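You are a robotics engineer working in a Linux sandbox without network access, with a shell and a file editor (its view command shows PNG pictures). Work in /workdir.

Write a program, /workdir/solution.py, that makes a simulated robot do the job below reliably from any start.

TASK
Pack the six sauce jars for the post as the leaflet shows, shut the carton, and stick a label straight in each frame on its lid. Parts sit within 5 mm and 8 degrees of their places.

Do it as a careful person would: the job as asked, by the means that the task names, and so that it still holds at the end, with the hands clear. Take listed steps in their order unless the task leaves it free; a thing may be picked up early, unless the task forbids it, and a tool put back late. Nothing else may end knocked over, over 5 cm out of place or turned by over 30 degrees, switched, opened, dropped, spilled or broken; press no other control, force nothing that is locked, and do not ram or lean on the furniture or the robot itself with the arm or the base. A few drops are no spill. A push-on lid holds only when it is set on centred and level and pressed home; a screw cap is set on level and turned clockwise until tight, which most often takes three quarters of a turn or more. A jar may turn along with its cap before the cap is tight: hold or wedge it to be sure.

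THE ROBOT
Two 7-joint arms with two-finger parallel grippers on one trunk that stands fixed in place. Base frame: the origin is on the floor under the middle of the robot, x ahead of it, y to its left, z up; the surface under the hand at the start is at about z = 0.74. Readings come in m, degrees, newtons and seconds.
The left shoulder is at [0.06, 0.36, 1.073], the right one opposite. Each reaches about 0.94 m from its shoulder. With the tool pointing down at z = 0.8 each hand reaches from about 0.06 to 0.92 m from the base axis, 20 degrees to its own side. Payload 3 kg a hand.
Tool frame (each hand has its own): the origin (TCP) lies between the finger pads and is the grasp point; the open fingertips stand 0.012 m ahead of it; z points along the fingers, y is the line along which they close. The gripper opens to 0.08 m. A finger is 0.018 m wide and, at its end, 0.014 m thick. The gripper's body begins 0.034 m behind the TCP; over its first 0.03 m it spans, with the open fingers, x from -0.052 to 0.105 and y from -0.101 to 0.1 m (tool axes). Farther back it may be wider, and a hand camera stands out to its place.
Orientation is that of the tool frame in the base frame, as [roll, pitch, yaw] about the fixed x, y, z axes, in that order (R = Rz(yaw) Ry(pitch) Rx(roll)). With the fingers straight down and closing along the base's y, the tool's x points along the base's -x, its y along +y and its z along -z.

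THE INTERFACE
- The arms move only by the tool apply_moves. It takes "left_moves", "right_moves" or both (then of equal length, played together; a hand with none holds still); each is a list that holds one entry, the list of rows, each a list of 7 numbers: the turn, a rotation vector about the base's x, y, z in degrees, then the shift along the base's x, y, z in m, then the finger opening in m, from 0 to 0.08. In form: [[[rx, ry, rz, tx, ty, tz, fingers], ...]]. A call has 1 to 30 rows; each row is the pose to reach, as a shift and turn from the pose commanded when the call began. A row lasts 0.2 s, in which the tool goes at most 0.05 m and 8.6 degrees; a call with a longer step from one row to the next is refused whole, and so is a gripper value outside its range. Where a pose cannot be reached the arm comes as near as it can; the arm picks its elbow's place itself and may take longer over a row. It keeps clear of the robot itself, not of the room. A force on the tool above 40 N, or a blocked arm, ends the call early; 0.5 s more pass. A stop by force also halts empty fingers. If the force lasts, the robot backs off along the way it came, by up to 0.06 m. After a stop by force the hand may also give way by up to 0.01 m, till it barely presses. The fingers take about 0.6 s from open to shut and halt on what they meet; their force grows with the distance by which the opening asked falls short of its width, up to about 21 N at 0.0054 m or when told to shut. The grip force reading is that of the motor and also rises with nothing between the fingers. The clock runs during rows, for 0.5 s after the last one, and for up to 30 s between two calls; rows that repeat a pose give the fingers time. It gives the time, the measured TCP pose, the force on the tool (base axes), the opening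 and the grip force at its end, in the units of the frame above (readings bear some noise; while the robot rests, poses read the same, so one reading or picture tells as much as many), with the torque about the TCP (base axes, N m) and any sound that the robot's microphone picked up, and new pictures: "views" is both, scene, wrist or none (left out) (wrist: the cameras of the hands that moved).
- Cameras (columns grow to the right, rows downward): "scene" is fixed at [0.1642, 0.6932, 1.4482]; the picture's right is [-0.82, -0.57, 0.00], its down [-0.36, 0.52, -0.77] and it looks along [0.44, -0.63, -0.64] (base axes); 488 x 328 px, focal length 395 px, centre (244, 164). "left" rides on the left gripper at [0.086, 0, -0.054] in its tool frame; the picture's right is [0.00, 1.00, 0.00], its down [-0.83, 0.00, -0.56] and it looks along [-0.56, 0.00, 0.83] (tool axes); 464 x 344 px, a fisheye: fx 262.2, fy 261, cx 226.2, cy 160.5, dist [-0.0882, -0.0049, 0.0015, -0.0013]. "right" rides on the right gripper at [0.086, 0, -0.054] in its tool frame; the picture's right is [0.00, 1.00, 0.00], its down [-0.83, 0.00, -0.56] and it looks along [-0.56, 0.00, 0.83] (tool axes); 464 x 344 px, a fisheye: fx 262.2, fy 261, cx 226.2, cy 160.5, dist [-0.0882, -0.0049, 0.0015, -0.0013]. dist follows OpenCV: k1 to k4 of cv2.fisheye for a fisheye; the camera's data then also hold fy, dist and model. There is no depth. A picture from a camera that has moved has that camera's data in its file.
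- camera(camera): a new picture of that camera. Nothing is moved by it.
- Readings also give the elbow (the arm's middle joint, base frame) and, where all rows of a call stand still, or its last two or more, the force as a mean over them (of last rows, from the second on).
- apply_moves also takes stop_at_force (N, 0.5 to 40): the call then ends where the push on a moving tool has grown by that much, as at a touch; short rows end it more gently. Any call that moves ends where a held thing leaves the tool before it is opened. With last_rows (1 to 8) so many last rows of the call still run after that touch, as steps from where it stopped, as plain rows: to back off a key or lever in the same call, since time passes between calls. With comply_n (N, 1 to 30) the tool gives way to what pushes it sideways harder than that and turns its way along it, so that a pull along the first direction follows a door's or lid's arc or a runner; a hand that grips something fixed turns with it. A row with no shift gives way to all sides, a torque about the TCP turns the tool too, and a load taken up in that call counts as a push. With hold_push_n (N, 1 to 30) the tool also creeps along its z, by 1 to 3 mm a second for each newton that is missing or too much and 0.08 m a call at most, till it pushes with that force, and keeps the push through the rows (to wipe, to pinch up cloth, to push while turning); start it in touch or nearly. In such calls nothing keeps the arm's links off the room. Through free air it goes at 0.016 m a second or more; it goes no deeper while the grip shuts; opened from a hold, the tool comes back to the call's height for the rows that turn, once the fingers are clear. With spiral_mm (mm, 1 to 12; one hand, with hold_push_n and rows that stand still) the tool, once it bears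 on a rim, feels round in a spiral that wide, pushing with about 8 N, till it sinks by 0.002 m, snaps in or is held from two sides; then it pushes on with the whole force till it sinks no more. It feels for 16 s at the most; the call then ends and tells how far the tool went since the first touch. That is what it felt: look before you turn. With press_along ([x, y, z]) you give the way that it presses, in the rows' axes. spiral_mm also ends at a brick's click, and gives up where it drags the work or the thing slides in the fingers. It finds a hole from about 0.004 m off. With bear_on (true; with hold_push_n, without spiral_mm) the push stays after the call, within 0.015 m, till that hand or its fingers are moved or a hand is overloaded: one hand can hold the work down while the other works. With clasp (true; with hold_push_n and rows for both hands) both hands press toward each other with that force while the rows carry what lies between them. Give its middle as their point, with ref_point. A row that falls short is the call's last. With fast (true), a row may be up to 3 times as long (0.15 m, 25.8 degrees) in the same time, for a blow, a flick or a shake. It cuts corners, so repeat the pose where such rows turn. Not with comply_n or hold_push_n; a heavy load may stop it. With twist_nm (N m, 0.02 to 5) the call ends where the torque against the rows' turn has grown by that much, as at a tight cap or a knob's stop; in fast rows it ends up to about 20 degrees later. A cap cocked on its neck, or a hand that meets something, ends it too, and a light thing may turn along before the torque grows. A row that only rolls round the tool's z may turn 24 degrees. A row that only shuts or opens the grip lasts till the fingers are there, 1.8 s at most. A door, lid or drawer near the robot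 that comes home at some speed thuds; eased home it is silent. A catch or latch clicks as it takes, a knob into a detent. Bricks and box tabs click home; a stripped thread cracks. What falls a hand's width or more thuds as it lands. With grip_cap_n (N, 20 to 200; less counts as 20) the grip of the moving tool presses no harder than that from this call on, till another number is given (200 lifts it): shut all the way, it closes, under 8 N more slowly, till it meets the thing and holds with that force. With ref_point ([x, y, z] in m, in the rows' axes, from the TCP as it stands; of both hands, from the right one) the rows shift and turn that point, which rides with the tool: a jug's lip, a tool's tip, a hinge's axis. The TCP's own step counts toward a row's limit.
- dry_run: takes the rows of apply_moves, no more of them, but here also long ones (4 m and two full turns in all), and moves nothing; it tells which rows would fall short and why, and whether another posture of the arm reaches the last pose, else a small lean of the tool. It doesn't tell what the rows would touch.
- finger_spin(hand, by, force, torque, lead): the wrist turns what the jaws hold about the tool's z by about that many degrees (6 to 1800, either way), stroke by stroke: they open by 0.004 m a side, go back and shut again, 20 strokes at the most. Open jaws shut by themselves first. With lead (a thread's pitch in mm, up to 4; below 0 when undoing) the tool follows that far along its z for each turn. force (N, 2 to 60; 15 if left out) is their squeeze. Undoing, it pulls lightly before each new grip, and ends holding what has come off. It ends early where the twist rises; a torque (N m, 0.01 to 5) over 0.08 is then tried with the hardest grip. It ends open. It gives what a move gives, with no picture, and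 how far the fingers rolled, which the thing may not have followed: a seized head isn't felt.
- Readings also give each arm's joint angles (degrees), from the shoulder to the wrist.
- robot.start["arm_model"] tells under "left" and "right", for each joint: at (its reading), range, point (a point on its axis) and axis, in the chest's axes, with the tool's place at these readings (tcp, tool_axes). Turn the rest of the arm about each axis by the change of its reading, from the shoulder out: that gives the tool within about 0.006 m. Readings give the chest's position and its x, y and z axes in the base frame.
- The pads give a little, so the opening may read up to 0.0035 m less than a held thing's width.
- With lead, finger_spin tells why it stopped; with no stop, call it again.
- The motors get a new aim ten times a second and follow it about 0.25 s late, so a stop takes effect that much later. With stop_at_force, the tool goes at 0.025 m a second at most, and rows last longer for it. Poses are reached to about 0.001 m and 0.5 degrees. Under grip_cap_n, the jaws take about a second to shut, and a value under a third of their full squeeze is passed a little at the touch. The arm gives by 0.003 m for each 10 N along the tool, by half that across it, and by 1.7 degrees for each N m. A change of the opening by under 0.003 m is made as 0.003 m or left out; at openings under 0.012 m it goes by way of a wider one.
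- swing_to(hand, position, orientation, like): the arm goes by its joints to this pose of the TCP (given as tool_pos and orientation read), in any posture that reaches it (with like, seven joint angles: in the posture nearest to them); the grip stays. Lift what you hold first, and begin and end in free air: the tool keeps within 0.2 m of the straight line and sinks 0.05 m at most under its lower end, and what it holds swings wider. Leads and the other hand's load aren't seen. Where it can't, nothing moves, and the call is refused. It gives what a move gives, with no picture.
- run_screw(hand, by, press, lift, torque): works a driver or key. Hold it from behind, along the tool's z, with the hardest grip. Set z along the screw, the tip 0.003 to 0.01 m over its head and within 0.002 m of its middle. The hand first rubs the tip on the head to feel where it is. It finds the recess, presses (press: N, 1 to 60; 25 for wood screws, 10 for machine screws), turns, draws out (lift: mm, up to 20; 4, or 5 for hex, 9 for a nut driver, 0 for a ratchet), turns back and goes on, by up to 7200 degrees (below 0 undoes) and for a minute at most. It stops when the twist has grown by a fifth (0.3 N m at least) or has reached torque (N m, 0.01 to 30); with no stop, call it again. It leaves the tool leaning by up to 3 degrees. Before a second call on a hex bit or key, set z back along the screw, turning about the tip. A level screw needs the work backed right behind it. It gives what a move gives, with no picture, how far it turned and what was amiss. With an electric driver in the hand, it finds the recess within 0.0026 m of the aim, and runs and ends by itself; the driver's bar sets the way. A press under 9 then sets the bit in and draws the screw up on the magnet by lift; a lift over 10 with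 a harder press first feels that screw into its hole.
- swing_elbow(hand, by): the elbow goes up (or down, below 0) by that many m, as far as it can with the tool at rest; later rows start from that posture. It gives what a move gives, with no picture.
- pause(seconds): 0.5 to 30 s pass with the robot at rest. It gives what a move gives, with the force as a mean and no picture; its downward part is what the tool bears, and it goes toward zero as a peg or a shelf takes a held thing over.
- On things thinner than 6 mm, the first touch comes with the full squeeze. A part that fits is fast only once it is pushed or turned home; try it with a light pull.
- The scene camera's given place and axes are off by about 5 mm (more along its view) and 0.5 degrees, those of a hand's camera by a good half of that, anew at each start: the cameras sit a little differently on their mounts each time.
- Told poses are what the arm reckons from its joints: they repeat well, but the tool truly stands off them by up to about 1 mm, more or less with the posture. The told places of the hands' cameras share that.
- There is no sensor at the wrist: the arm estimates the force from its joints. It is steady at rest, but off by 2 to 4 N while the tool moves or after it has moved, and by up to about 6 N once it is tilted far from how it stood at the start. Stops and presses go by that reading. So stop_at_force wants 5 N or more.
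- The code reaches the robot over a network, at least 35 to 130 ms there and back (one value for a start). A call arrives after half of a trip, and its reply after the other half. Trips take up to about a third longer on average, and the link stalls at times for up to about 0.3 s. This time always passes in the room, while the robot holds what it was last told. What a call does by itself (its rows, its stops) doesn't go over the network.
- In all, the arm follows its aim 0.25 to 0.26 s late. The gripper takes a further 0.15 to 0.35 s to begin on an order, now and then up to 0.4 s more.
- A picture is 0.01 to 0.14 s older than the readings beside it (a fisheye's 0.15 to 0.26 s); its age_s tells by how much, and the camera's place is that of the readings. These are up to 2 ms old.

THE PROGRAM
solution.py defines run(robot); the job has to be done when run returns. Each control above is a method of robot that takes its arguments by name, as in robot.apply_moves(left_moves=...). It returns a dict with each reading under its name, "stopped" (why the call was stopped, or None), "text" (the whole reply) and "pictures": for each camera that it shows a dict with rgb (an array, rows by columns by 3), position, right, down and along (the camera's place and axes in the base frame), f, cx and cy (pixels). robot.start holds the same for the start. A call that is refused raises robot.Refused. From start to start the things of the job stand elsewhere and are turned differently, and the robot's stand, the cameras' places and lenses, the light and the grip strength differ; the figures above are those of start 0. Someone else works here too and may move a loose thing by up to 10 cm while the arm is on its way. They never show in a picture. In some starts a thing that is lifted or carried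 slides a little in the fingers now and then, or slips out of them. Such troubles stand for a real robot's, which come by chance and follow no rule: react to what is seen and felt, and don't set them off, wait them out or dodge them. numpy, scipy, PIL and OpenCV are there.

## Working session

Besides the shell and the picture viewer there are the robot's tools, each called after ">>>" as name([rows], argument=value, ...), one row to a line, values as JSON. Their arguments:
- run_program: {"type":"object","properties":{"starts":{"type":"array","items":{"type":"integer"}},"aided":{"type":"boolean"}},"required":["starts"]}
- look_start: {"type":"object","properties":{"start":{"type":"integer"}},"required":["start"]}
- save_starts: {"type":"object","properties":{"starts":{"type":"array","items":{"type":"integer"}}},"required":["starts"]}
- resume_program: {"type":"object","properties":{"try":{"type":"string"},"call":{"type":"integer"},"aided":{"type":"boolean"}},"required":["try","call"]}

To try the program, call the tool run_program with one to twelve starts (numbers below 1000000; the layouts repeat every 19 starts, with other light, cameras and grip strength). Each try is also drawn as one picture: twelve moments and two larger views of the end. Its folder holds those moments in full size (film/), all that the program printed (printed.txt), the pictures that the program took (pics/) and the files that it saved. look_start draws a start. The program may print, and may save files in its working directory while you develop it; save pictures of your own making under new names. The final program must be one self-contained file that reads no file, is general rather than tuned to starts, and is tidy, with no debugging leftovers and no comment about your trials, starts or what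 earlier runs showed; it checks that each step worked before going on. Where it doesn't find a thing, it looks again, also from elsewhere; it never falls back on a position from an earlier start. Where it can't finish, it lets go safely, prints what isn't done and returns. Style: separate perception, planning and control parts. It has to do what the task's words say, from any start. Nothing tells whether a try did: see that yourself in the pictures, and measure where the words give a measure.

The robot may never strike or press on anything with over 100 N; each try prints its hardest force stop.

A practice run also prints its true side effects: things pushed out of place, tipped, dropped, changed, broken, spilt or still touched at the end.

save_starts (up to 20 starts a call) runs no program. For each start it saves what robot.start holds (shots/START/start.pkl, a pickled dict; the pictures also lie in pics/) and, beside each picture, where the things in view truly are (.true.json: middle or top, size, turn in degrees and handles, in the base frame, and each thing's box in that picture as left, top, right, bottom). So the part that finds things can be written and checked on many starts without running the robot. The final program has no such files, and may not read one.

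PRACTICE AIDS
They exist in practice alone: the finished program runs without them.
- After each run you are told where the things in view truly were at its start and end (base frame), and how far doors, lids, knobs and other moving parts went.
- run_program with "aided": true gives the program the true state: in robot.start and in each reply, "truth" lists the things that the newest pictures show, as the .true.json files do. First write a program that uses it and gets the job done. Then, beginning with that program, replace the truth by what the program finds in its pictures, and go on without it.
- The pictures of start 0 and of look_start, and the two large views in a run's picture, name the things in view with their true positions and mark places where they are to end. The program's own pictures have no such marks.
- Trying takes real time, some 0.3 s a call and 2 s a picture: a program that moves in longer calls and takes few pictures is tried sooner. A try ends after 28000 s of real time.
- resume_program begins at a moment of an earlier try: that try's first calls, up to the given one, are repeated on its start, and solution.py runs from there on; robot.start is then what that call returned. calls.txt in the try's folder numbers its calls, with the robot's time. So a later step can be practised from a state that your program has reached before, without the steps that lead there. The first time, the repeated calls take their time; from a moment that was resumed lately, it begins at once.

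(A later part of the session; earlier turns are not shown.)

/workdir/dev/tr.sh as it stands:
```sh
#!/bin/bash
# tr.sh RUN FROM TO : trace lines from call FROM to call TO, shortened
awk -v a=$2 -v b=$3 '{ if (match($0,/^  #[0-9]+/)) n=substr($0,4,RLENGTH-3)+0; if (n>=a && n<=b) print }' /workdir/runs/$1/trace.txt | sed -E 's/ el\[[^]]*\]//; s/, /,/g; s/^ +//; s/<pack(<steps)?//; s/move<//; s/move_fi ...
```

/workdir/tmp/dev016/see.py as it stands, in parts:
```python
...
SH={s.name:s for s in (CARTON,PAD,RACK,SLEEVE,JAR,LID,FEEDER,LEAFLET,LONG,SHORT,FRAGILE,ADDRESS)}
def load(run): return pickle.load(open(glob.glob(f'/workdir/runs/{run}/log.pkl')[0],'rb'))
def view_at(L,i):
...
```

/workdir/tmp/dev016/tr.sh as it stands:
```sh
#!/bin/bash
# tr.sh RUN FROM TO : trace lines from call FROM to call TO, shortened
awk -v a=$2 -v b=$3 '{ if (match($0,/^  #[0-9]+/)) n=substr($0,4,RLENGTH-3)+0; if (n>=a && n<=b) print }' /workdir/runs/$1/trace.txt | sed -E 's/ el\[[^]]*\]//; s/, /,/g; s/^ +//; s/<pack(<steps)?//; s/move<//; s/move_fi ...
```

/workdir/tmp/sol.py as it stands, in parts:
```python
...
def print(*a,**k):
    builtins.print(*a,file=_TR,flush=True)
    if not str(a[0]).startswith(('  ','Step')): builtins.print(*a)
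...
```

```bash
cd /workdir; dev/tr.sh 019_start13 22 100 175 | grep -v "PIC"; python3 - <<'E'
import pickle
L=pickle.load(open('runs/019_start13/log.pkl','rb'))
print([(i,e[0][:10]) for i,e in enumerate(L)][12:])
E
```

```text
#22 t51.8 l travel<view_of n22 [440.2 111.6 867.9 | 180 -0.1 72.5] e[-0.1,-0.3,0.2] F[3.3,0.5,0.8] op0.0801 gf0.1 
#24 t54.6 l travel<view_of n11 [398.7 98.5 867.8 | 180 0 142.2] e[-0.2,-0.4,0.1] F[1.9,1.3,-1.9] op0.0801 gf0.1 
#26 t57.5 l travel<view_of n11 [397.3 55.4 867.5 | 180 -0.1 -147.4] e[0.4,-0.1,-0.2] F[1.8,1.0,0.9] op0.0801 gf0.1 
mount left [0 1.0 -2.5 | 0.2 -0.1 -0.1] 1.0
Step: the address label.
STATE after call 27: stick address label
#28 t62.6 l travel<approach n21 [832.4 336.2 883.5 | 150.0 0.2 111.6] e[-0.1,0.6,0] F[3.8,0.8,1.2] op0.0441 gf0.0 
confirm address label -> True sup 1.00/52 [863.8 350.1 826.0 | 0 0 -68.8] moved [-1.9 1.5 0 | 0 0 -0.4]
#30 t66.5 l pinch_tab<peel n16 [844.6 342.2 833.8 | 150.1 0.2 111.1] e[0.3,-0.3,0.3] F[2.8,1.4,1.2] op0.0441 gf0.0 
#32 t69.5 l pinch_tab<peel n12 [854.9 346.3 854.2 | 150.1 0.2 111.1] e[-0.2,-0.4,0.2] F[1.9,0.8,1.1] op0.0441 gf0.1 
#34 t71.0 l pinch_tab<peel n4 [847.7 344.0 849.3 | 150.0 0.2 111.1] e[0.6,0.4,-0.1] F[2.1,1.1,2.5] op0.0199 gf0.1 
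#36 t72.4 l pinch_tab<peel n4 [841.0 340.9 845.9 | 149.8 -0.2 111.2] e[0.1,-0.3,0.2] F[3.0,0.4,0.7] op0.0003 gf44.0 
#38 t73.5 l set_fingers<pinch_tab n2 [841.0 340.9 846.1 | 149.8 -0.2 111.2] e[0.1,-0.2,0.4] F[2.9,0.2,0.6] op0.0003 gf44.0 
#40 t80.1 l peel<stick n30 [865.4 350.9 917.8 | 150.0 0 111.4] e[-0.3,0.1,-0.4] F[4.1,0.8,-0.8] op0.0003 gf43.5 
#42 t81.6 l peel<stick n3 [865.6 350.8 921.8 | 149.9 0 111.4] e[-0.1,0,-0.1] F[2.9,2.9,0] op0.0003 gf43.9 
#44 t85.5 l travel<aim n16 [588.7 383.3 900.3 | 154.9 -0.1 115.0] e[-0.4,-0.1,0.1] F[3.3,0.7,2.1] op0.0003 gf43.6 
#45 t90.8 r travel<post_watcher n23 [498.2 176.6 944.6 | 180 37.0 -120.2] e[-0.1,-0.5,-0.4] F[-1.6,-0.8,-0.3] op0.0801 gf0.0 
confirm lid -> True sup 0.84/267 [604.8 332.2 740.0 | 0 0.0 -65.1] moved [-2.0 0.4 0 | 0 0 0]
fit_pair address label -> True sup 0.88/40 [603.5 389.3 866.2 | -64.9 1.4 -64.3] moved [0.9 1.6 0 | -0.1 -0.1 1.5]
fit_pair lid -> True sup 0.84/266 [604.8 332.2 740.0 | 0 0 -65.1]
slide address label [-1.9 0 1.7 | 0.1 1.5 -0.1]
#48 t97.2 l lay<stick n26 [560.3 374.4 837.4 | 155.1 1.0 114.5] e[0.5,0.4,0.7] F[2.8,-1.2,0.9] op0.0003 gf44.2 
#50 t100.5 l lay<stick n14 [559.6 373.9 827.8 | 155.0 1.0 114.5] e[0.3,0.1,2.6] F[2.9,4.0,0.8] op0.0003 gf44.3 ["stopped in row 13 (left hand): the force on the tool changed b
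#52 t101.4 l lay<stick n1 [559.5 373.8 827.9 | 155.0 1.0 114.5] e[-0.1,-0.1,0.1] F[3.3,3.7,1.3] op0.0003 gf44.1 
#54 t102.8 l lay<stick n3 [565.4 376.2 832.6 | 155.0 1.0 114.5] e[0,-0.4,-0.2] F[3.5,-0.5,-0.4] op0.0143 gf0.6 
#56 t105.0 l lay<stick n8 [556.5 372.2 836.6 | 155.0 1.0 114.5] e[0.2,-0.2,-0.2] F[4.7,1.6,-1.7] op0.0143 gf0.1 
#58 t109.0 l lay<stick n17 [538.2 364.1 877.6 | 155.0 1.0 114.5] e[0.1,0.2,-0.2] F[2.4,0.5,-1.4] op0.0143 gf0.4 
#60 t111.4 l press_on<stick n9 [605.1 393.6 830.8 | 180 -0.2 114.9] e[-0.7,0.3,5.6] F[2.6,0.9,1.5] op0.0003 gf42.5 ['stopped in row 9 (left hand): the force on the tool passed
Setback: the hand met something on its way.
#61 t112.8 l set_fingers<back_off n2 [605.0 393.6 830.8 | 180 -0.2 114.9] e[-0.1,0,0.0] F[2.2,0.9,1.4] op0.0143 gf0.0 
#62 t115.1 l back_off<recovering n9 [605.3 393.6 865.3 | 180 -0.2 114.9] e[0.3,0,0.3] F[1.8,1.1,-2.0] op0.0143 gf0.0 
#63 t116.5 r back_off<recovering n4 [498.3 176.5 955.0 | 180 36.9 -120.2] e[0.1,-0.1,0.4] F[-1.4,-0.6,-1.4] op0.0801 gf0.0 
#64 t118.0 l press_on<stick n5 [605.8 393.1 825.3 | 180 0.2 114.9] e[0,-0.2,0.1] F[1.1,1.3,-0.5] op0.0 gf31.0 
#65 t119.9 l press_on<stick n9 [605.7 393.1 819.8 | 180 0.1 114.9] e[-0.1,-0.2,6.6] F[0.1,0.6,2.8] op0.0 gf30.6 ["stopped in row 6 (left hand): the force on the tool changed b
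#66 t121.8 l press_on<stick n7 [605.9 393.1 843.8 | 180 -0.1 114.9] e[0.1,-0.2,-0.4] F[2.4,1.8,-0.8] op0.0 gf30.5 
#67 t123.6 l press_on<stick n6 [581.3 382.1 824.9 | 180 -0.1 114.9] e[-0.3,0.1,-0.3] F[3.0,1.7,0.1] op0.0 gf30.1 
#68 t125.3 l press_on<stick n8 [581.9 381.9 819.6 | 180 -0.1 114.9] e[0.3,-0.1,6.4] F[2.8,1.4,0.9] op0.0 gf30.5 ["stopped in row 6 (left hand): the force on the tool changed b
#69 t127.3 l press_on<stick n7 [581.7 381.6 844.3 | 180 0.2 114.9] e[0.1,-0.4,0.1] F[1.8,-0.1,-0.7] op0.0 gf30.8 
#70 t129.1 l press_on<stick n6 [557.3 371.5 825.1 | 180 0.1 114.9] e[-0.1,0.7,-0.1] F[2.1,1.8,-0.3] op0.0 gf30.4 
#71 t130.8 l press_on<stick n8 [557.8 371.2 819.1 | 180 0.1 114.9] e[0.4,0.4,5.9] F[1.3,0,3.3] op0.0 gf30.4 ["stopped in row 6 (left hand): the force on the tool changed by as
#72 t132.9 l press_on<stick n8 [556.8 370.6 843.8 | 180 0.1 114.9] e[-0.6,-0.2,-0.4] F[2.0,-1.0,-0.5] op0.0 gf30.5 
#73 t134.3 l press_on<stick n4 [580.9 381.9 878.7 | 180 0.1 114.9] e[-0.7,-0.1,-0.5] F[2.5,-0.2,0.6] op0.0 gf30.6 
confirm lid -> False sup 0.41/250 [604.8 332.2 740.0 | 0 0 -65.1] moved [0 0.0 0 | 0 0.0 0]
confirm address label -> True sup 0.59/69 [590.8 383.1 807.2 | 0 0 -63.1] moved [3.0 8.8 0 | 0 0 2.0]
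Step: the fragile label.
STATE after call 75: stick fragile label
#76 t140.4 r travel<use n23 [419.9 -460.3 1040.1 | 180 0 179.9] e[-0.1,-0.3,0.1] F[-0.5,-0.3,-0.5] op0.0801 gf0.0 
#77 t143.9 l travel<approach n14 [861.4 260.9 885.2 | 149.1 13.6 103.7] e[0.4,0.1,-0.1] F[2.6,-0.7,0.8] op0.0441 gf0.0 
confirm fragile label -> True sup 1.00/52 [893.5 276.4 826.0 | 0 0 -69.0] moved [-2.6 1.9 0 | 0 0 -0.6]
#79 t147.9 l pinch_tab<peel n17 [872.6 268.1 835.2 | 149.1 13.6 103.3] e[-0.4,-0.5,-0.1] F[1.3,2.3,0] op0.0441 gf0.1 
#81 t151.0 l pinch_tab<peel n12 [884.0 272.0 855.3 | 149.1 13.6 102.8] e[0.3,-0.7,-0.4] F[2.0,-0.4,1.7] op0.0441 gf0.0 
#83 t152.4 l pinch_tab<peel n4 [875.3 269.5 851.2 | 149.3 14.0 102.8] e[-0.5,-0.1,0] F[3.5,1.3,1.3] op0.0203 gf0.1 
#85 t153.9 l pinch_tab<peel n4 [868.7 266.1 847.0 | 149.0 13.7 102.7] e[-0.8,-1.2,-0.4] F[2.8,-1.5,0.5] op0.0003 gf43.5 
#87 t154.9 l set_fingers<pinch_tab n2 [868.7 266.4 846.8 | 149.1 13.7 102.8] e[-0.6,-0.5,-0.5] F[2.6,-2.2,0.5] op0.0003 gf43.9 
#89 t161.6 l peel<stick n30 [894.4 277.4 919.5 | 149.0 13.6 102.8] e[0.1,0.6,-0.4] F[4.1,0.9,-0.7] op0.0003 gf43.4 
#91 t162.8 l peel<stick n3 [894.4 277.3 924.0 | 149.0 13.6 102.8] e[0.1,0.5,0.3] F[3.2,1.1,1.1] op0.0003 gf43.8 
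#93 t167.1 l travel<aim n18 [634.7 285.5 902.4 | 154.1 14.8 108.0] e[0.4,0.3,0.4] F[3.0,2.3,2.2] op0.0003 gf43.9 
#94 t171.8 r travel<post_watcher n19 [497.7 87.7 961.5 | 180 36.8 -120.0] e[-0.1,-0.5,0.3] F[-1.2,-0.4,0.3] op0.0801 gf0.0 
confirm lid -> False sup 0.31/237 [604.8 332.2 740.0 | 0 0 -65.1] moved [0 0.0 0 | 0 0.0 0]
search lid -> True sup 0.79/220 [641.9 347.5 740.0 | 0 0 -61.3] moved [1.8 40.1 0 | 0 0 3.7]
Setback: the parcel has been moved.
#97 t174.0 l back_off<recovering n5 [634.5 285.7 912.2 | 154.1 14.8 108.0] e[-0.2,0.2,-0.2] F[2.1,0.4,-0.9] op0.0003 gf43.8 
#98 t175.5 r back_off<recovering n5 [497.9 87.8 970.9 | 180 36.8 -120.0] e[0.2,0.1,-0.6] F[-1.4,-1.0,1.1] op0.0801 gf0.0 
#99 t180.2 r travel<use n19 [420.2 -459.8 1040.3 | 180 0.1 179.9] e[0.2,0.2,0.3] F[-0.4,-0.3,0.8] op0.0801 gf0.1 
#100 t182.1 l travel<aim n6 [675.0 302.6 901.7 | 154.1 14.8 112.0] e[0.6,0.1,-0.3] F[1.9,1.6,1.9] op0.0003 gf44.1 
[(12, 'locate<app'), (13, 'move<pinch'), (14, 'move<pinch'), (15, 'move_finge'), (16, 'move_finge'), (17, 'move_finge'), (18, 'move<peel<'), (19, 'move<peel<'), (20, 'views<loca'), (21, 'watch<view'), (22, 'move<lay<s'), (23, 'move<lay<s'), (24, 'move<lay<s'), (25, 'move_finge'), (26, 'move<lay<s'), (27, 'move<lay<s'), (28, 'views<pres'), (29, 'watch<view'), (30, 'locate<app'), (31, 'move<pinch'), (32, 'move<pinch'), (33, 'move_finge'), (34, 'move_finge'), (35, 'move_finge'), (36, 'move<peel<'), (37, 'move<peel<'), (38, 'views<loca'), (39, 'watch<view'), (40, 'views<loca'), (41, 'watch<view'), (42, 'move<lay<s'), (43, 'move<lay<s'), (44, 'move<lay<s'), (45, 'move_finge'), (46, 'move<lay<s'), (47, 'move<lay<s'), (48, 'views<pres'), (49, 'watch<view')]
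```

```bash
cd /workdir; cat > dev/crop.py <<'E'
# crop.py RUN x0 y0 x1 y1 scale idx...
import sys,pickle,glob,cv2,numpy as np
run=sys.argv[1]; x0,y0,x1,y1=map(int,sys.argv[2:6]); sc=float(sys.argv[6])
L=pickle.load(open(glob.glob(f'/workdir/runs/{run}/log.pkl')[0],'rb')); ims=[]
for a in sys.argv[7:]:
    e=L[int(a)]; im=e[2]['rgb'][y0:y1,x0:x1,::-1].astype(np.float32)/255
    im=(np.clip(im*1.25,0,1)**0.75*255).astype(np.uint8); im=cv2.resize(im,None,fx=sc,fy=sc,interpolation=cv2.INTER_CUBIC)
    cv2.putText(im,f'{a} {e[0][:14]} {e[4]*1000:.1f}',(3,14),0,0.45,(0,255,255),1); ims.append(im)
n=max(1,1900//ims[0].shape[1])
while len(ims)%n and len(ims)>n: ims.append(np.zeros_like(ims[0]))
cv2.imwrite('/workdir/tmp/a.png',np.vstack([np.hstack(ims[i:i+n]) for i in range(0,len(ims),n)]))
E
python3 dev/crop.py 019_start13 150 30 360 260 1.8 13 14 15 16 18 22 23 25 26 27 && echo ok
```

```text
ok
```

View /workdir/tmp/a.png

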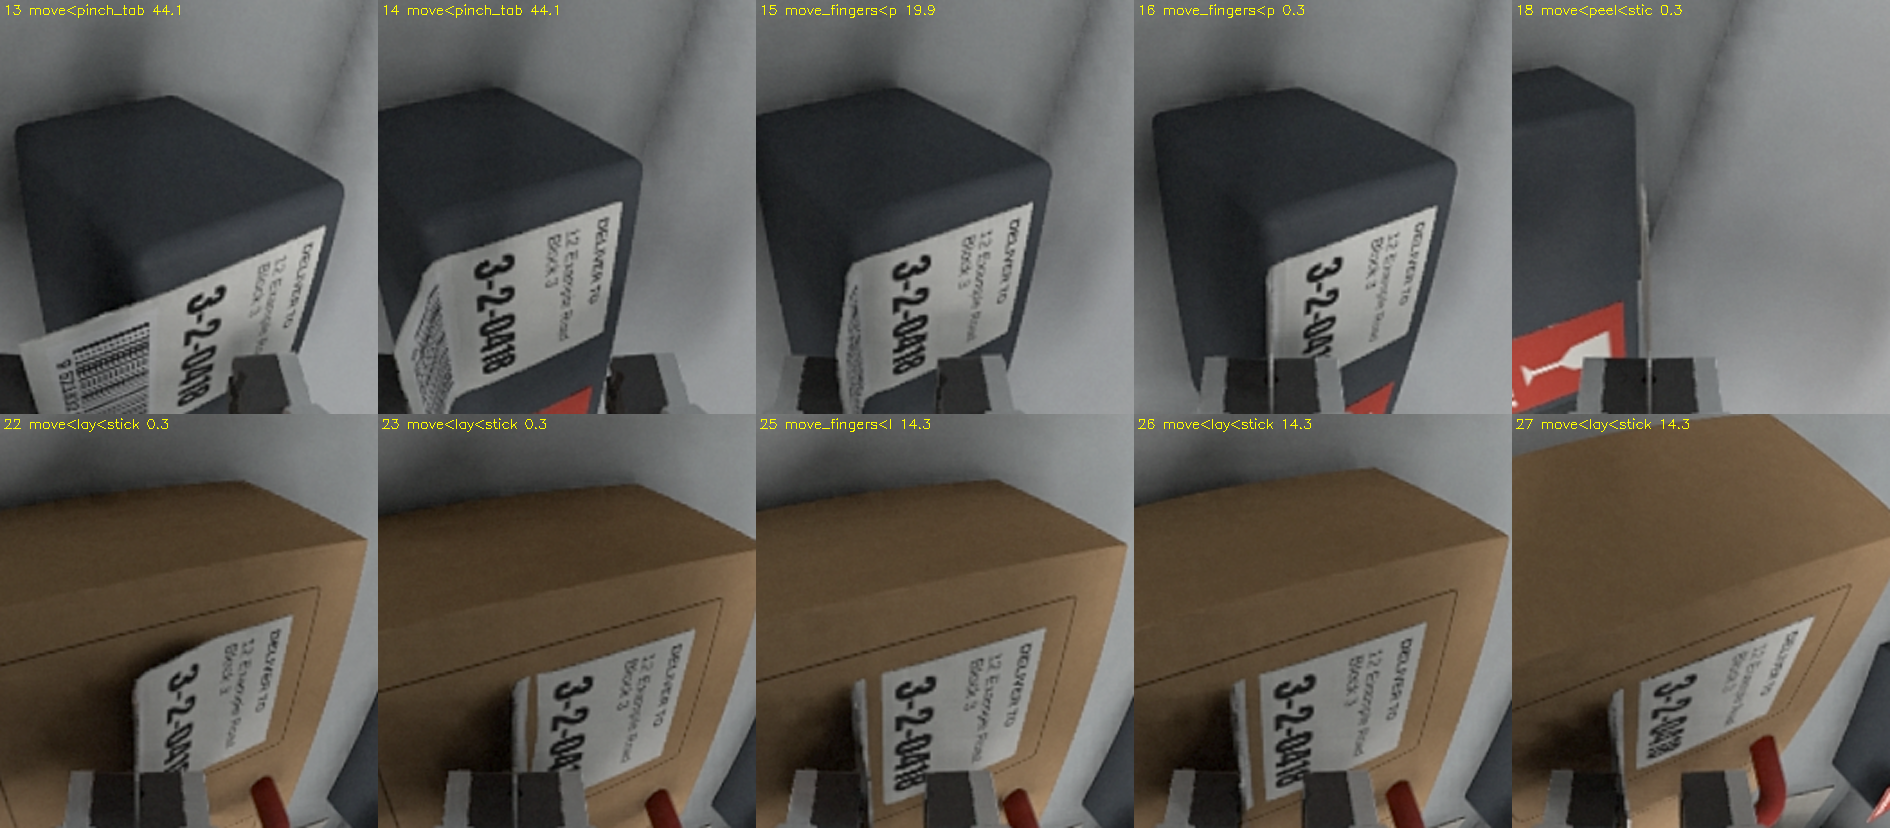

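```bash
cd /workdir; for r in 003 004 005 006 007 008 012 013 014 015; do f=$(ls runs/${r}_*/solution.py | head -1); echo "== $r $(wc -l < $f) $(grep -c -i 'peel\|tab' $f)"; done; cat dev/e6.py dev/e5.py | cut -c1-220
```

```text
== 003 62 0
== 004 79 0
== 005 496 0
== 006 458 0
== 007 461 0
== 008 476 0
== 012 554 0
== 013 1595 24
== 014 1645 24
== 015 1657 24
def side_grip(place,heading,alpha):
    T=turn(Z,heading)@turn(Y,-(90-alpha))@turn(Z,-90)@DOWN; T[:3,3]=place; return T
def run(robot):
    np.set_printoptions(suppress=True,precision=2)
    L=Arm(robot,'left'); R=Arm(robot,'right'); L.asked=0.0
    F=upright(0.6605,-0.0565,0.831,-1)
    def P(x,z,a): return side_grip(apply(F,[x*MM,0,z*MM]),-1,a)
    R.move(tool_pose([0.62,-0.2,0.90],90,np.array([25.,0,0])),opening=0.08,hold=2)
    a=65; c,s=np.cos(np.radians(a)),np.sin(np.radians(a)); d=22.7
    def H(phi,dz=0): 
        r=np.radians(phi); return P(40-53.3*np.cos(r)-d*c,53.3*np.sin(r)+d*s+dz,a)
    L.move(side_grip([0.65,0.2,1.02],-1,70),side_grip([0.64,-0.0565,1.0],-1,70),H(a,15),hold=2)
    L.move(*[H(p) for p in (a,55,45,35,25,15,8)],step=0.004,hold=2); R.look('low')
    L.move(H(0,-4),step=0.001,stop_at_force=7,hold=3); R.look('pressed'); L.look('pressed')
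    robot.pause(seconds=1)
    n=np.array([s,0,c]); T=L.pose.copy()
    T2=shift(*(n*0.007+Z*0.002))@T
    L.play([T2]*3,0.014); R.look('open'); L.look('open')
    L.move(shift(-0.010,0,0.004)@T2,step=0.002,hold=2); R.look('back1'); L.look('back1')
    L.move(shift(-0.03,0,0.012)@T2,step=0.003,hold=2); R.look('back2')
    L.move(shift(-0.03,0,0.06)@T2,step=0.005,hold=2); R.look('away'); L.look('away')
    # press
    for x in (0,27,-27):
        L.move(P(x,30,90),opening=0.0,hold=2)
        L.move(P(x,6,90),step=0.002,stop_at_force=8,hold=2); 
        L.move(P(x,40,90),hold=2); R.look('p%d'%x)
    L.move(side_grip([0.62,0.0,1.02],-1,70),side_grip([0.65,0.39,1.0],3,70),hold=1); R.look('done')
    R.move(tool_pose([0.66,-0.15,1.05],90,np.array([25.,0,0])),tool_pose([0.70,0.16,1.0],80,np.array([35.,0,0])),hold=2)
    lab=upright(0.8025,0.395,0.826,3)
    a=60; c,s=np.cos(np.radians(a)),np.sin(np.radians(a))
    def Q(th,w,back=0,dz=0):
        r=np.radians(th); e=np.array([-13.3-26.7*np.cos(r)-back,26.7*np.sin(r)+dz]); p=e+4*np.array([c,-s])+w/2*np.array([s,c])
        return side_grip(apply(lab,[p[0]*MM,0,p[1]*MM]),3,a)
    L.move(Q(0,44,14,50),opening=0.044,hold=2); L.move(Q(0,44,14),Q(0,44,2),step=0.004,hold=2); L.look('a_in'); R.look('a_in')
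    L.move(*[Q(t,44) for t in (10,20,30,40,50)],step=0.003,hold=2); L.look('a_1')
    L.play([Q(52,36),Q(54,28),Q(55,20),Q(55,20)],0.02); L.look('a_2')
    L.play([Q(57,10),Q(60,0),Q(60,0),Q(60,0)],0.0); L.grip(0.0); L.look('a_shut'); R.look('a_shut')
    def H2(phi,dz=0): 
        r=np.radians(phi); return side_grip(apply(lab,[(40-53.3*np.cos(r)-d*c)*MM,0,(53.3*np.sin(r)+d*s+dz)*MM]),3,a)
    L.move(*[H2(p) for p in (10,20,30,45,60)],H2(60,30),step=0.004,hold=2); L.look('a_up'); R.look('a_up')
def side_grip(place,heading,alpha):
    T=turn(Z,heading)@turn(Y,-(90-alpha))@turn(Z,-90)@DOWN; T[:3,3]=place; return T
def run(robot):
    np.set_printoptions(suppress=True,precision=2)
    L=Arm(robot,'left'); R=Arm(robot,'right'); L.asked=0.0
    F=upright(0.6605,-0.0565,0.831,-1)
    def P(x,z,a): return side_grip(apply(F,[x*MM,0,z*MM]),-1,a)
    R.move(tool_pose([0.62,-0.2,0.93],90,np.array([15.,0,0])),opening=0.08,hold=2)
    L.move(side_grip([0.65,0.2,1.02],-1,70),side_grip([0.64,-0.0565,1.0],-1,70),P(-18,90,40),hold=2); print(L.reply['left_joint angles'])
    L.move(P(-18,56,40),step=0.005,hold=2); R.look('hover'); L.look('hover')
    L.move(P(-19,46,40),step=0.002,hold=2); R.look('touch')
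    L.move(P(-19,36,40),step=0.002,hold=2); R.look('low1')
    L.move(P(-26,28,40),step=0.002,hold=2); R.look('low2'); L.look('low2')
    L.grip(0.016); R.look('open'); L.look('open')
    L.move(P(-56,32,40),step=0.003,hold=2); R.look('back'); L.look('back')
    L.move(P(-60,100,40),step=0.01,hold=2); R.look('away')
    L.move(side_grip([0.62,0.0,1.02],-1,70),side_grip([0.65,0.39,1.0],3,70),hold=1)
    lab=upright(0.8025,0.395,0.826,3)
    a=60
    def Q(x,z): return side_grip(apply(lab,[x*MM,0,z*MM]),3,a)
    L.move(Q(-40,60),opening=0.05,hold=2); L.move(Q(-29,6),step=0.004,stop_at_force=6,hold=1); L.look('a_in'); print(L.reply['left_joint angles'])
    L.move(Q(-29,14),step=0.004,opening=0.035,hold=2); L.look('a_1')
    L.move(Q(-26,17),step=0.004,opening=0.02,hold=2); L.look('a_2')
    L.grip(0.0); L.look('a_shut')
    L.move(Q(-18,35),Q(-5,60),Q(5,80),Q(5,100),step=0.003,hold=2); L.look('a_up')
```

```bash
cd /workdir; for s in 1 8 2; do echo == $s; dev/tr.sh 019_start$s 27 200 150 | grep -E "lay<|slide|Setback|search|confirm (lid|addr|frag)|press_on<stick n9" | grep -v PIC | cut -c1-135; done
```

```text
== 1
confirm address label -> True sup 1.00/52 [950.1 321.8 826.0 | 0 0 -92.0] moved [-0.2 5.4 0 | 0 0 0.1]
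confirm lid -> True sup 0.88/266 [691.3 215.4 740.0 | 0 0 -86.5] moved [0.8 3.5 0 | 0 0 0.1]
slide address label [-2.1 0 2.0 | 0 2.6 -0.1]
#48 t96.7 l lay<stick n26 [664.9 271.0 837.0 | 155.1 2.4 92.4] e[0.3,-0.1,0] F[0.6,-1.2,0.4] op0.0004 gf31.8 
#50 t100.1 l lay<stick n14 [664.3 270.7 827.8 | 154.9 2.4 92.4] e[0.2,-0.3,2.3] F[1.2,-0.2,3.2] op0.0004 gf32.6 
#52 t101.0 l lay<stick n1 [664.4 270.6 827.5 | 154.9 2.4 92.4] e[0.3,-0.3,1.3] F[0.9,-0.3,3.3] op0.0004 gf32.5 
#54 t102.2 l lay<stick n3 [670.1 271.5 831.9 | 154.9 2.4 92.4] e[-0.5,0.4,-0.9] F[0.4,-0.5,0.3] op0.0144 gf0.1 
#56 t104.5 l lay<stick n8 [660.9 270.9 836.2 | 154.9 2.4 92.4] e[0.2,0.4,-0.6] F[1.8,-1.4,0.7] op0.0144 gf0.1 
#58 t108.6 l lay<stick n17 [640.8 269.5 877.0 | 154.9 2.4 92.4] e[0.1,0.2,-0.8] F[1.2,-1.4,0.4] op0.0144 gf0.2 
#60 t111.0 l press_on<stick n9 [714.9 272.5 828.7 | 180 0 93.4] e[0.3,0.6,3.5] F[-1.1,0,6.8] op0.0004 gf30.4 
#61 t112.5 l press_on<stick n9 [714.7 272.4 828.9 | 180 0 93.4] e[0.1,0.5,15.7] F[-0.5,0,1.7] op0.0004 gf30.7 ["stopped in row 4 (left 
Setback: the hand met something on its way.
Setback: the hand met something on its way.
confirm fragile label -> True sup 1.00/52 [947.7 241.3 826.0 | 0 0 -92.2] moved [0.4 6.0 0 | 0 0 -0.1]
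confirm lid -> True sup 0.55/270 [675.2 214.9 740.0 | 0 0 -86.0] moved [-0.4 -16.1 0 | 0 0 0.5]
Setback: the parcel has been moved.
confirm lid -> True sup 0.86/270 [671.7 214.4 740.0 | 0 0 -86.2] moved [0.2 -3.5 0 | 0 0 -0.2]
slide fragile label [-0.8 -0.1 2.1 | 0 0.7 -0.1]
#99 t180.8 l lay<stick n26 [652.1 158.7 837.8 | 154.8 0.7 93.3] e[0.1,-0.2,0.7] F[0.4,-1.6,1.2] op0.0004 gf31.8 
#101 t184.2 l lay<stick n14 [652.2 158.8 827.2 | 154.6 0.7 93.3] e[0.7,0,1.5] F[0,0.7,2.8] op0.0004 gf32.0 
#103 t185.1 l lay<stick n1 [652.3 158.8 827.1 | 154.6 0.7 93.3] e[0.6,0,0.9] F[0.4,0.8,2.9] op0.0004 gf32.2 
#105 t186.4 l lay<stick n3 [658.3 159.1 831.5 | 155.1 0.8 93.3] e[-0.2,-0.1,-0.7] F[1.2,-0.3,-0.2] op0.0144 gf0.0 
#107 t188.6 l lay<stick n8 [648.5 158.6 835.6 | 155.0 0.8 93.3] e[-0.1,0,-0.6] F[0.7,0,1.0] op0.0144 gf0.1 
#109 t192.7 l lay<stick n17 [628.3 157.0 876.7 | 154.7 0.5 93.3] e[-0.3,-0.2,-0.5] F[0.3,-0.8,0.6] op0.0144 gf0.0 
#111 t195.2 l press_on<stick n9 [702.1 161.7 824.7 | 180 0 93.9] e[0.1,0.4,-0.5] F[0.8,-0.6,1.3] op0.0 gf22.5 
confirm lid -> True sup 0.84/265 [676.7 215.1 740.0 | 0 0 -86.4] moved [-0.3 5.0 0 | 0 0 -0.2]
confirm fragile label -> True sup 0.99/79 [678.6 160.0 807.2 | 0 0 -87.0] moved [0.1 -1.5 0 | 0 0.0 -0.6]
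== 8
confirm address label -> True sup 1.00/52 [899.4 430.8 826.0 | 0 0 -70.6] moved [-0.5 2.7 0 | 0 0 -0.2]
confirm lid -> True sup 0.90/251 [685.8 339.3 740.0 | 0 0.0 -98.7] moved [-0.5 1.7 0 | 0 0 -0.1]
slide address label [0.6 0 -0.9 | 0 0.3 -0.1]
#48 t98.2 l lay<stick n27 [672.4 396.4 834.6 | 155.1 0.4 81.2] e[0.2,0,0.2] F[1.4,-0.1,1.9] op0.0004 gf35.7 
#50 t101.7 l lay<stick n14 [672.3 396.9 823.9 | 155.0 0.4 81.2] e[0.6,0.4,0.9] F[2.5,3.1,4.8] op0.0004 gf34.9 
#52 t102.7 l lay<stick n1 [672.2 396.9 823.8 | 155.0 0.4 81.2] e[0.3,0.3,0.5] F[2.6,2.9,4.9] op0.0004 gf35.0 
#54 t104.0 l lay<stick n3 [678.4 395.8 829.1 | 155.1 0.4 80.9] e[-0.2,-0.1,0.2] F[0.1,1.1,-0.1] op0.0146 gf0.1 
#56 t106.4 l lay<stick n8 [668.9 397.1 832.6 | 155.1 0.4 80.9] e[0.2,-0.4,-0.3] F[1.9,1.3,0.9] op0.0144 gf0.0 
#58 t110.6 l lay<stick n17 [648.8 400.7 873.0 | 155.0 0.4 81.4] e[-0.1,0.2,-0.9] F[0.1,1.3,-1.8] op0.0146 gf0.5 
#60 t113.1 l press_on<stick n9 [720.7 389.7 825.7 | 180 0.1 81.3] e[0.2,0.1,0.5] F[-0.1,1.3,4.8] op0.0004 gf33.2 
#61 t114.9 l press_on<stick n9 [720.7 390.4 823.2 | 180 0 81.3] e[0.2,0.8,10.0] F[1.9,0.9,2.8] op0.0004 gf33.3 ["stopped in row 6 (left
confirm lid -> False sup 0.34/238 [685.8 339.3 740.0 | 0 0 -98.7] moved [0 0.0 0 | 0 0.0 0]
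confirm address label -> False sup 0.42/86 [694.2 393.6 807.2 | 0 0 -98.7] moved [0 0.0 0 | 0 0.0 0]
#73 t133.7 l press_on<stick n9 [721.0 389.1 822.5 | 180 -0.1 81.3] e[0.5,-0.5,9.3] F[0.7,1.8,4.7] op0.0004 gf33.4 ["stopped in row 7 (l
confirm lid -> False sup 0.30/243 [685.8 339.3 740.0 | 0 0 -98.7] moved [0 0.0 0 | 0 0.0 0]
confirm address label -> False sup 0.45/92 [694.2 393.6 807.2 | 0 0 -98.7] moved [0 0.0 0 | 0 0.0 0]
confirm fragile label -> True sup 1.00/52 [926.3 355.3 826.0 | 0 0.0 -70.6] moved [-0.3 2.7 0 | 0 0 -0.2]
confirm lid -> False sup 0.33/230 [685.8 339.3 740.0 | 0 0 -98.7] moved [0 0.0 0 | 0 0.0 0]
search lid -> True sup 0.95/174 [723.9 356.5 740.0 | 0 0 -107.0] moved [-22.8 35.1 0 | 0 0 -8.3]
Setback: the parcel has been moved.
confirm lid -> True sup 0.87/242 [724.0 356.7 740.0 | 0 0 -107.0] moved [-0.2 0 0.0 | 0 0 0]
slide fragile label [-3.5 0 8.6 | 0 5.7 -0.1]
#113 t206.9 l lay<stick n28 [684.4 315.9 843.0 | 154.6 4.9 70.5] e[0,0.1,0.3] F[1.8,1.5,0.9] op0.0004 gf35.3 
#115 t210.4 l lay<stick n14 [683.5 316.0 830.9 | 154.6 4.9 70.5] e[-0.4,0,-0.3] F[1.3,1.8,2.2] op0.0004 gf34.7 
#117 t211.4 l lay<stick n1 [683.5 316.1 831.0 | 154.6 4.9 70.5] e[-0.3,0.1,-0.1] F[1.5,1.8,2.2] op0.0004 gf35.1 
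#119 t213.0 l lay<stick n3 [689.4 313.6 836.2 | 154.9 5.0 70.5] e[-0.2,-0.5,0.3] F[0.9,2.4,-0.5] op0.0144 gf0.0 
#121 t215.4 l lay<stick n8 [680.5 316.8 839.4 | 154.9 5.0 70.5] e[0.5,-0.3,-0.5] F[3.3,0.9,-0.5] op0.0144 gf0.0 
#123 t219.6 l lay<stick n17 [661.0 322.8 880.5 | 154.4 4.9 70.5] e[0.1,-0.1,-0.4] F[0.9,1.3,0.4] op0.0144 gf0.6 
#125 t221.9 l press_on<stick n9 [733.4 295.8 830.9 | 180 0.2 73.0] e[0,-0.5,5.7] F[0.9,2.1,0.2] op0.0004 gf33.8 ['stopped in row 9 (lef
Setback: the hand met something on its way.
Setback: the hand met something on its way.
== 2
confirm address label -> True sup 1.00/52 [875.1 421.1 826.0 | 0 0 -106.3] moved [-0.2 1.5 0 | 0 0 0]
confirm lid -> True sup 0.96/253 [661.5 355.6 740.0 | 0 0.0 -91.3] moved [0 1.0 0 | 0 0 0.2]
slide address label [-0.1 0 -0.3 | 0.1 2.5 -0.1]
#48 t98.1 l lay<stick n27 [640.8 410.9 835.0 | 155.0 2.4 87.6] e[0.4,-0.2,0] F[1.5,0.4,1.1] op0.0004 gf43.2 
#50 t101.2 l lay<stick n14 [640.4 411.6 827.4 | 155.0 2.4 87.6] e[0.5,0.4,3.9] F[0.3,-1.0,0.8] op0.0004 gf43.3 ["stopped in row 12 (lef
#52 t102.0 l lay<stick n1 [640.4 411.7 827.6 | 155.0 2.4 87.6] e[0,0.1,0.2] F[0.4,-0.8,0.7] op0.0004 gf43.0 
#54 t103.3 l lay<stick n3 [645.7 411.4 832.5 | 154.8 2.2 87.6] e[-1.0,-0.1,0.1] F[0.3,-1.1,-0.2] op0.0144 gf0.1 
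#56 t105.5 l lay<stick n8 [636.8 411.8 835.9 | 154.8 2.2 87.6] e[0.1,0.1,-0.5] F[2.5,0.2,-0.6] op0.0144 gf0.0 
#58 t109.6 l lay<stick n17 [616.6 412.4 877.6 | 154.8 2.2 87.6] e[-0.2,0.3,0.2] F[1.4,0.6,-2.2] op0.0144 gf0.0 
#60 t111.9 l press_on<stick n9 [690.4 410.1 830.0 | 180 0.1 88.5] e[0.9,0.1,4.8] F[-0.5,0.6,1.6] op0.0004 gf41.2 ['stopped in row 9 (le
Setback: the hand met something on its way.
Setback: the hand met something on its way.
confirm fragile label -> True sup 1.00/52 [852.7 344.2 826.0 | 0 0 -106.3] moved [-0.1 1.6 0 | 0 0 0]
confirm lid -> False sup 0.25/247 [661.5 355.6 740.0 | 0 0.0 -91.3] moved [0 0.0 0 | 0 0.0 0]
search lid -> True sup 0.84/233 [639.8 356.7 740.0 | 0 0 -106.8] moved [-0.6 -21.7 0 | 0 0 -15.5]
Setback: the parcel has been moved.
confirm lid -> True sup 0.75/235 [640.0 357.2 740.0 | 0 0 -106.9] moved [-0.5 0 0 | 0 0 -0.1]
slide fragile label [-2.4 0 8.3 | 0 -1.4 -0.1]
#96 t181.3 l lay<stick n25 [600.3 316.3 845.8 | 154.7 13.2 66.7] e[0.3,-0.4,2.0] F[0,0.3,6.7] op0.0011 gf43.0 
#98 t182.4 l lay<stick n15 [601.3 316.6 846.5 | 154.4 13.0 66.8] e[1.8,-0.3,14.1] F[2.6,0.8,0.6] op0.0011 gf42.8 ["stopped in row 2 (le
#100 t183.3 l lay<stick n1 [601.3 316.8 846.3 | 154.4 13.1 66.8] e[0,0.2,-0.2] F[2.9,0,0.5] op0.0009 gf42.6 
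#102 t184.6 l lay<stick n3 [606.6 315.1 851.4 | 154.4 13.1 66.8] e[-0.8,0.3,-0.1] F[1.6,0,-0.1] op0.0139 gf0.9 
#104 t186.9 l lay<stick n8 [597.2 317.3 855.1 | 154.4 13.1 66.8] e[-0.6,-0.4,-0.4] F[1.9,0.5,-1.7] op0.0142 gf1.4 
#106 t191.0 l lay<stick n17 [578.1 323.6 895.5 | 154.4 13.1 66.8] e[-0.6,0.1,-1.0] F[1.6,0.2,-1.3] op0.0142 gf1.3 
#109 t195.2 l press_on<stick n9 [649.7 297.3 824.7 | 180 0.1 72.9] e[0.2,0.3,11.5] F[2.1,1.3,0.6] op0.0009 gf42.6 ["stopped in row 4 (l
confirm lid -> False sup 0.12/243 [640.0 357.4 740.0 | 0 0 -106.9] moved [0 0.0 0 | 0 0.0 0]
confirm fragile label -> False sup 0.09/76 [624.0 304.7 807.2 | 0 0 -106.9] moved [0 0.0 0 | 0 0.0 0]
#124 t217.7 l press_on<stick n9 [623.9 304.6 822.6 | 180 -0.3 73.3] e[-0.1,-0.1,9.4] F[0.7,0.7,1.2] op0.0009 gf43.1 ["stopped in row 5 
#127 t222.9 l press_on<stick n9 [598.7 312.2 822.2 | 180 -0.1 73.0] e[0.3,-0.3,9.0] F[-0.6,0.5,1.8] op0.0009 gf43.3 ["stopped in row 5 
confirm lid -> False sup 0.12/246 [640.0 357.4 740.0 | 0 0 -106.9] moved [0 0.0 0 | 0 0.0 0]
confirm fragile label -> False sup 0.11/75 [624.0 304.7 807.2 | 0 0 -106.9] moved [0 0.0 0 | 0 0.0 0]
```

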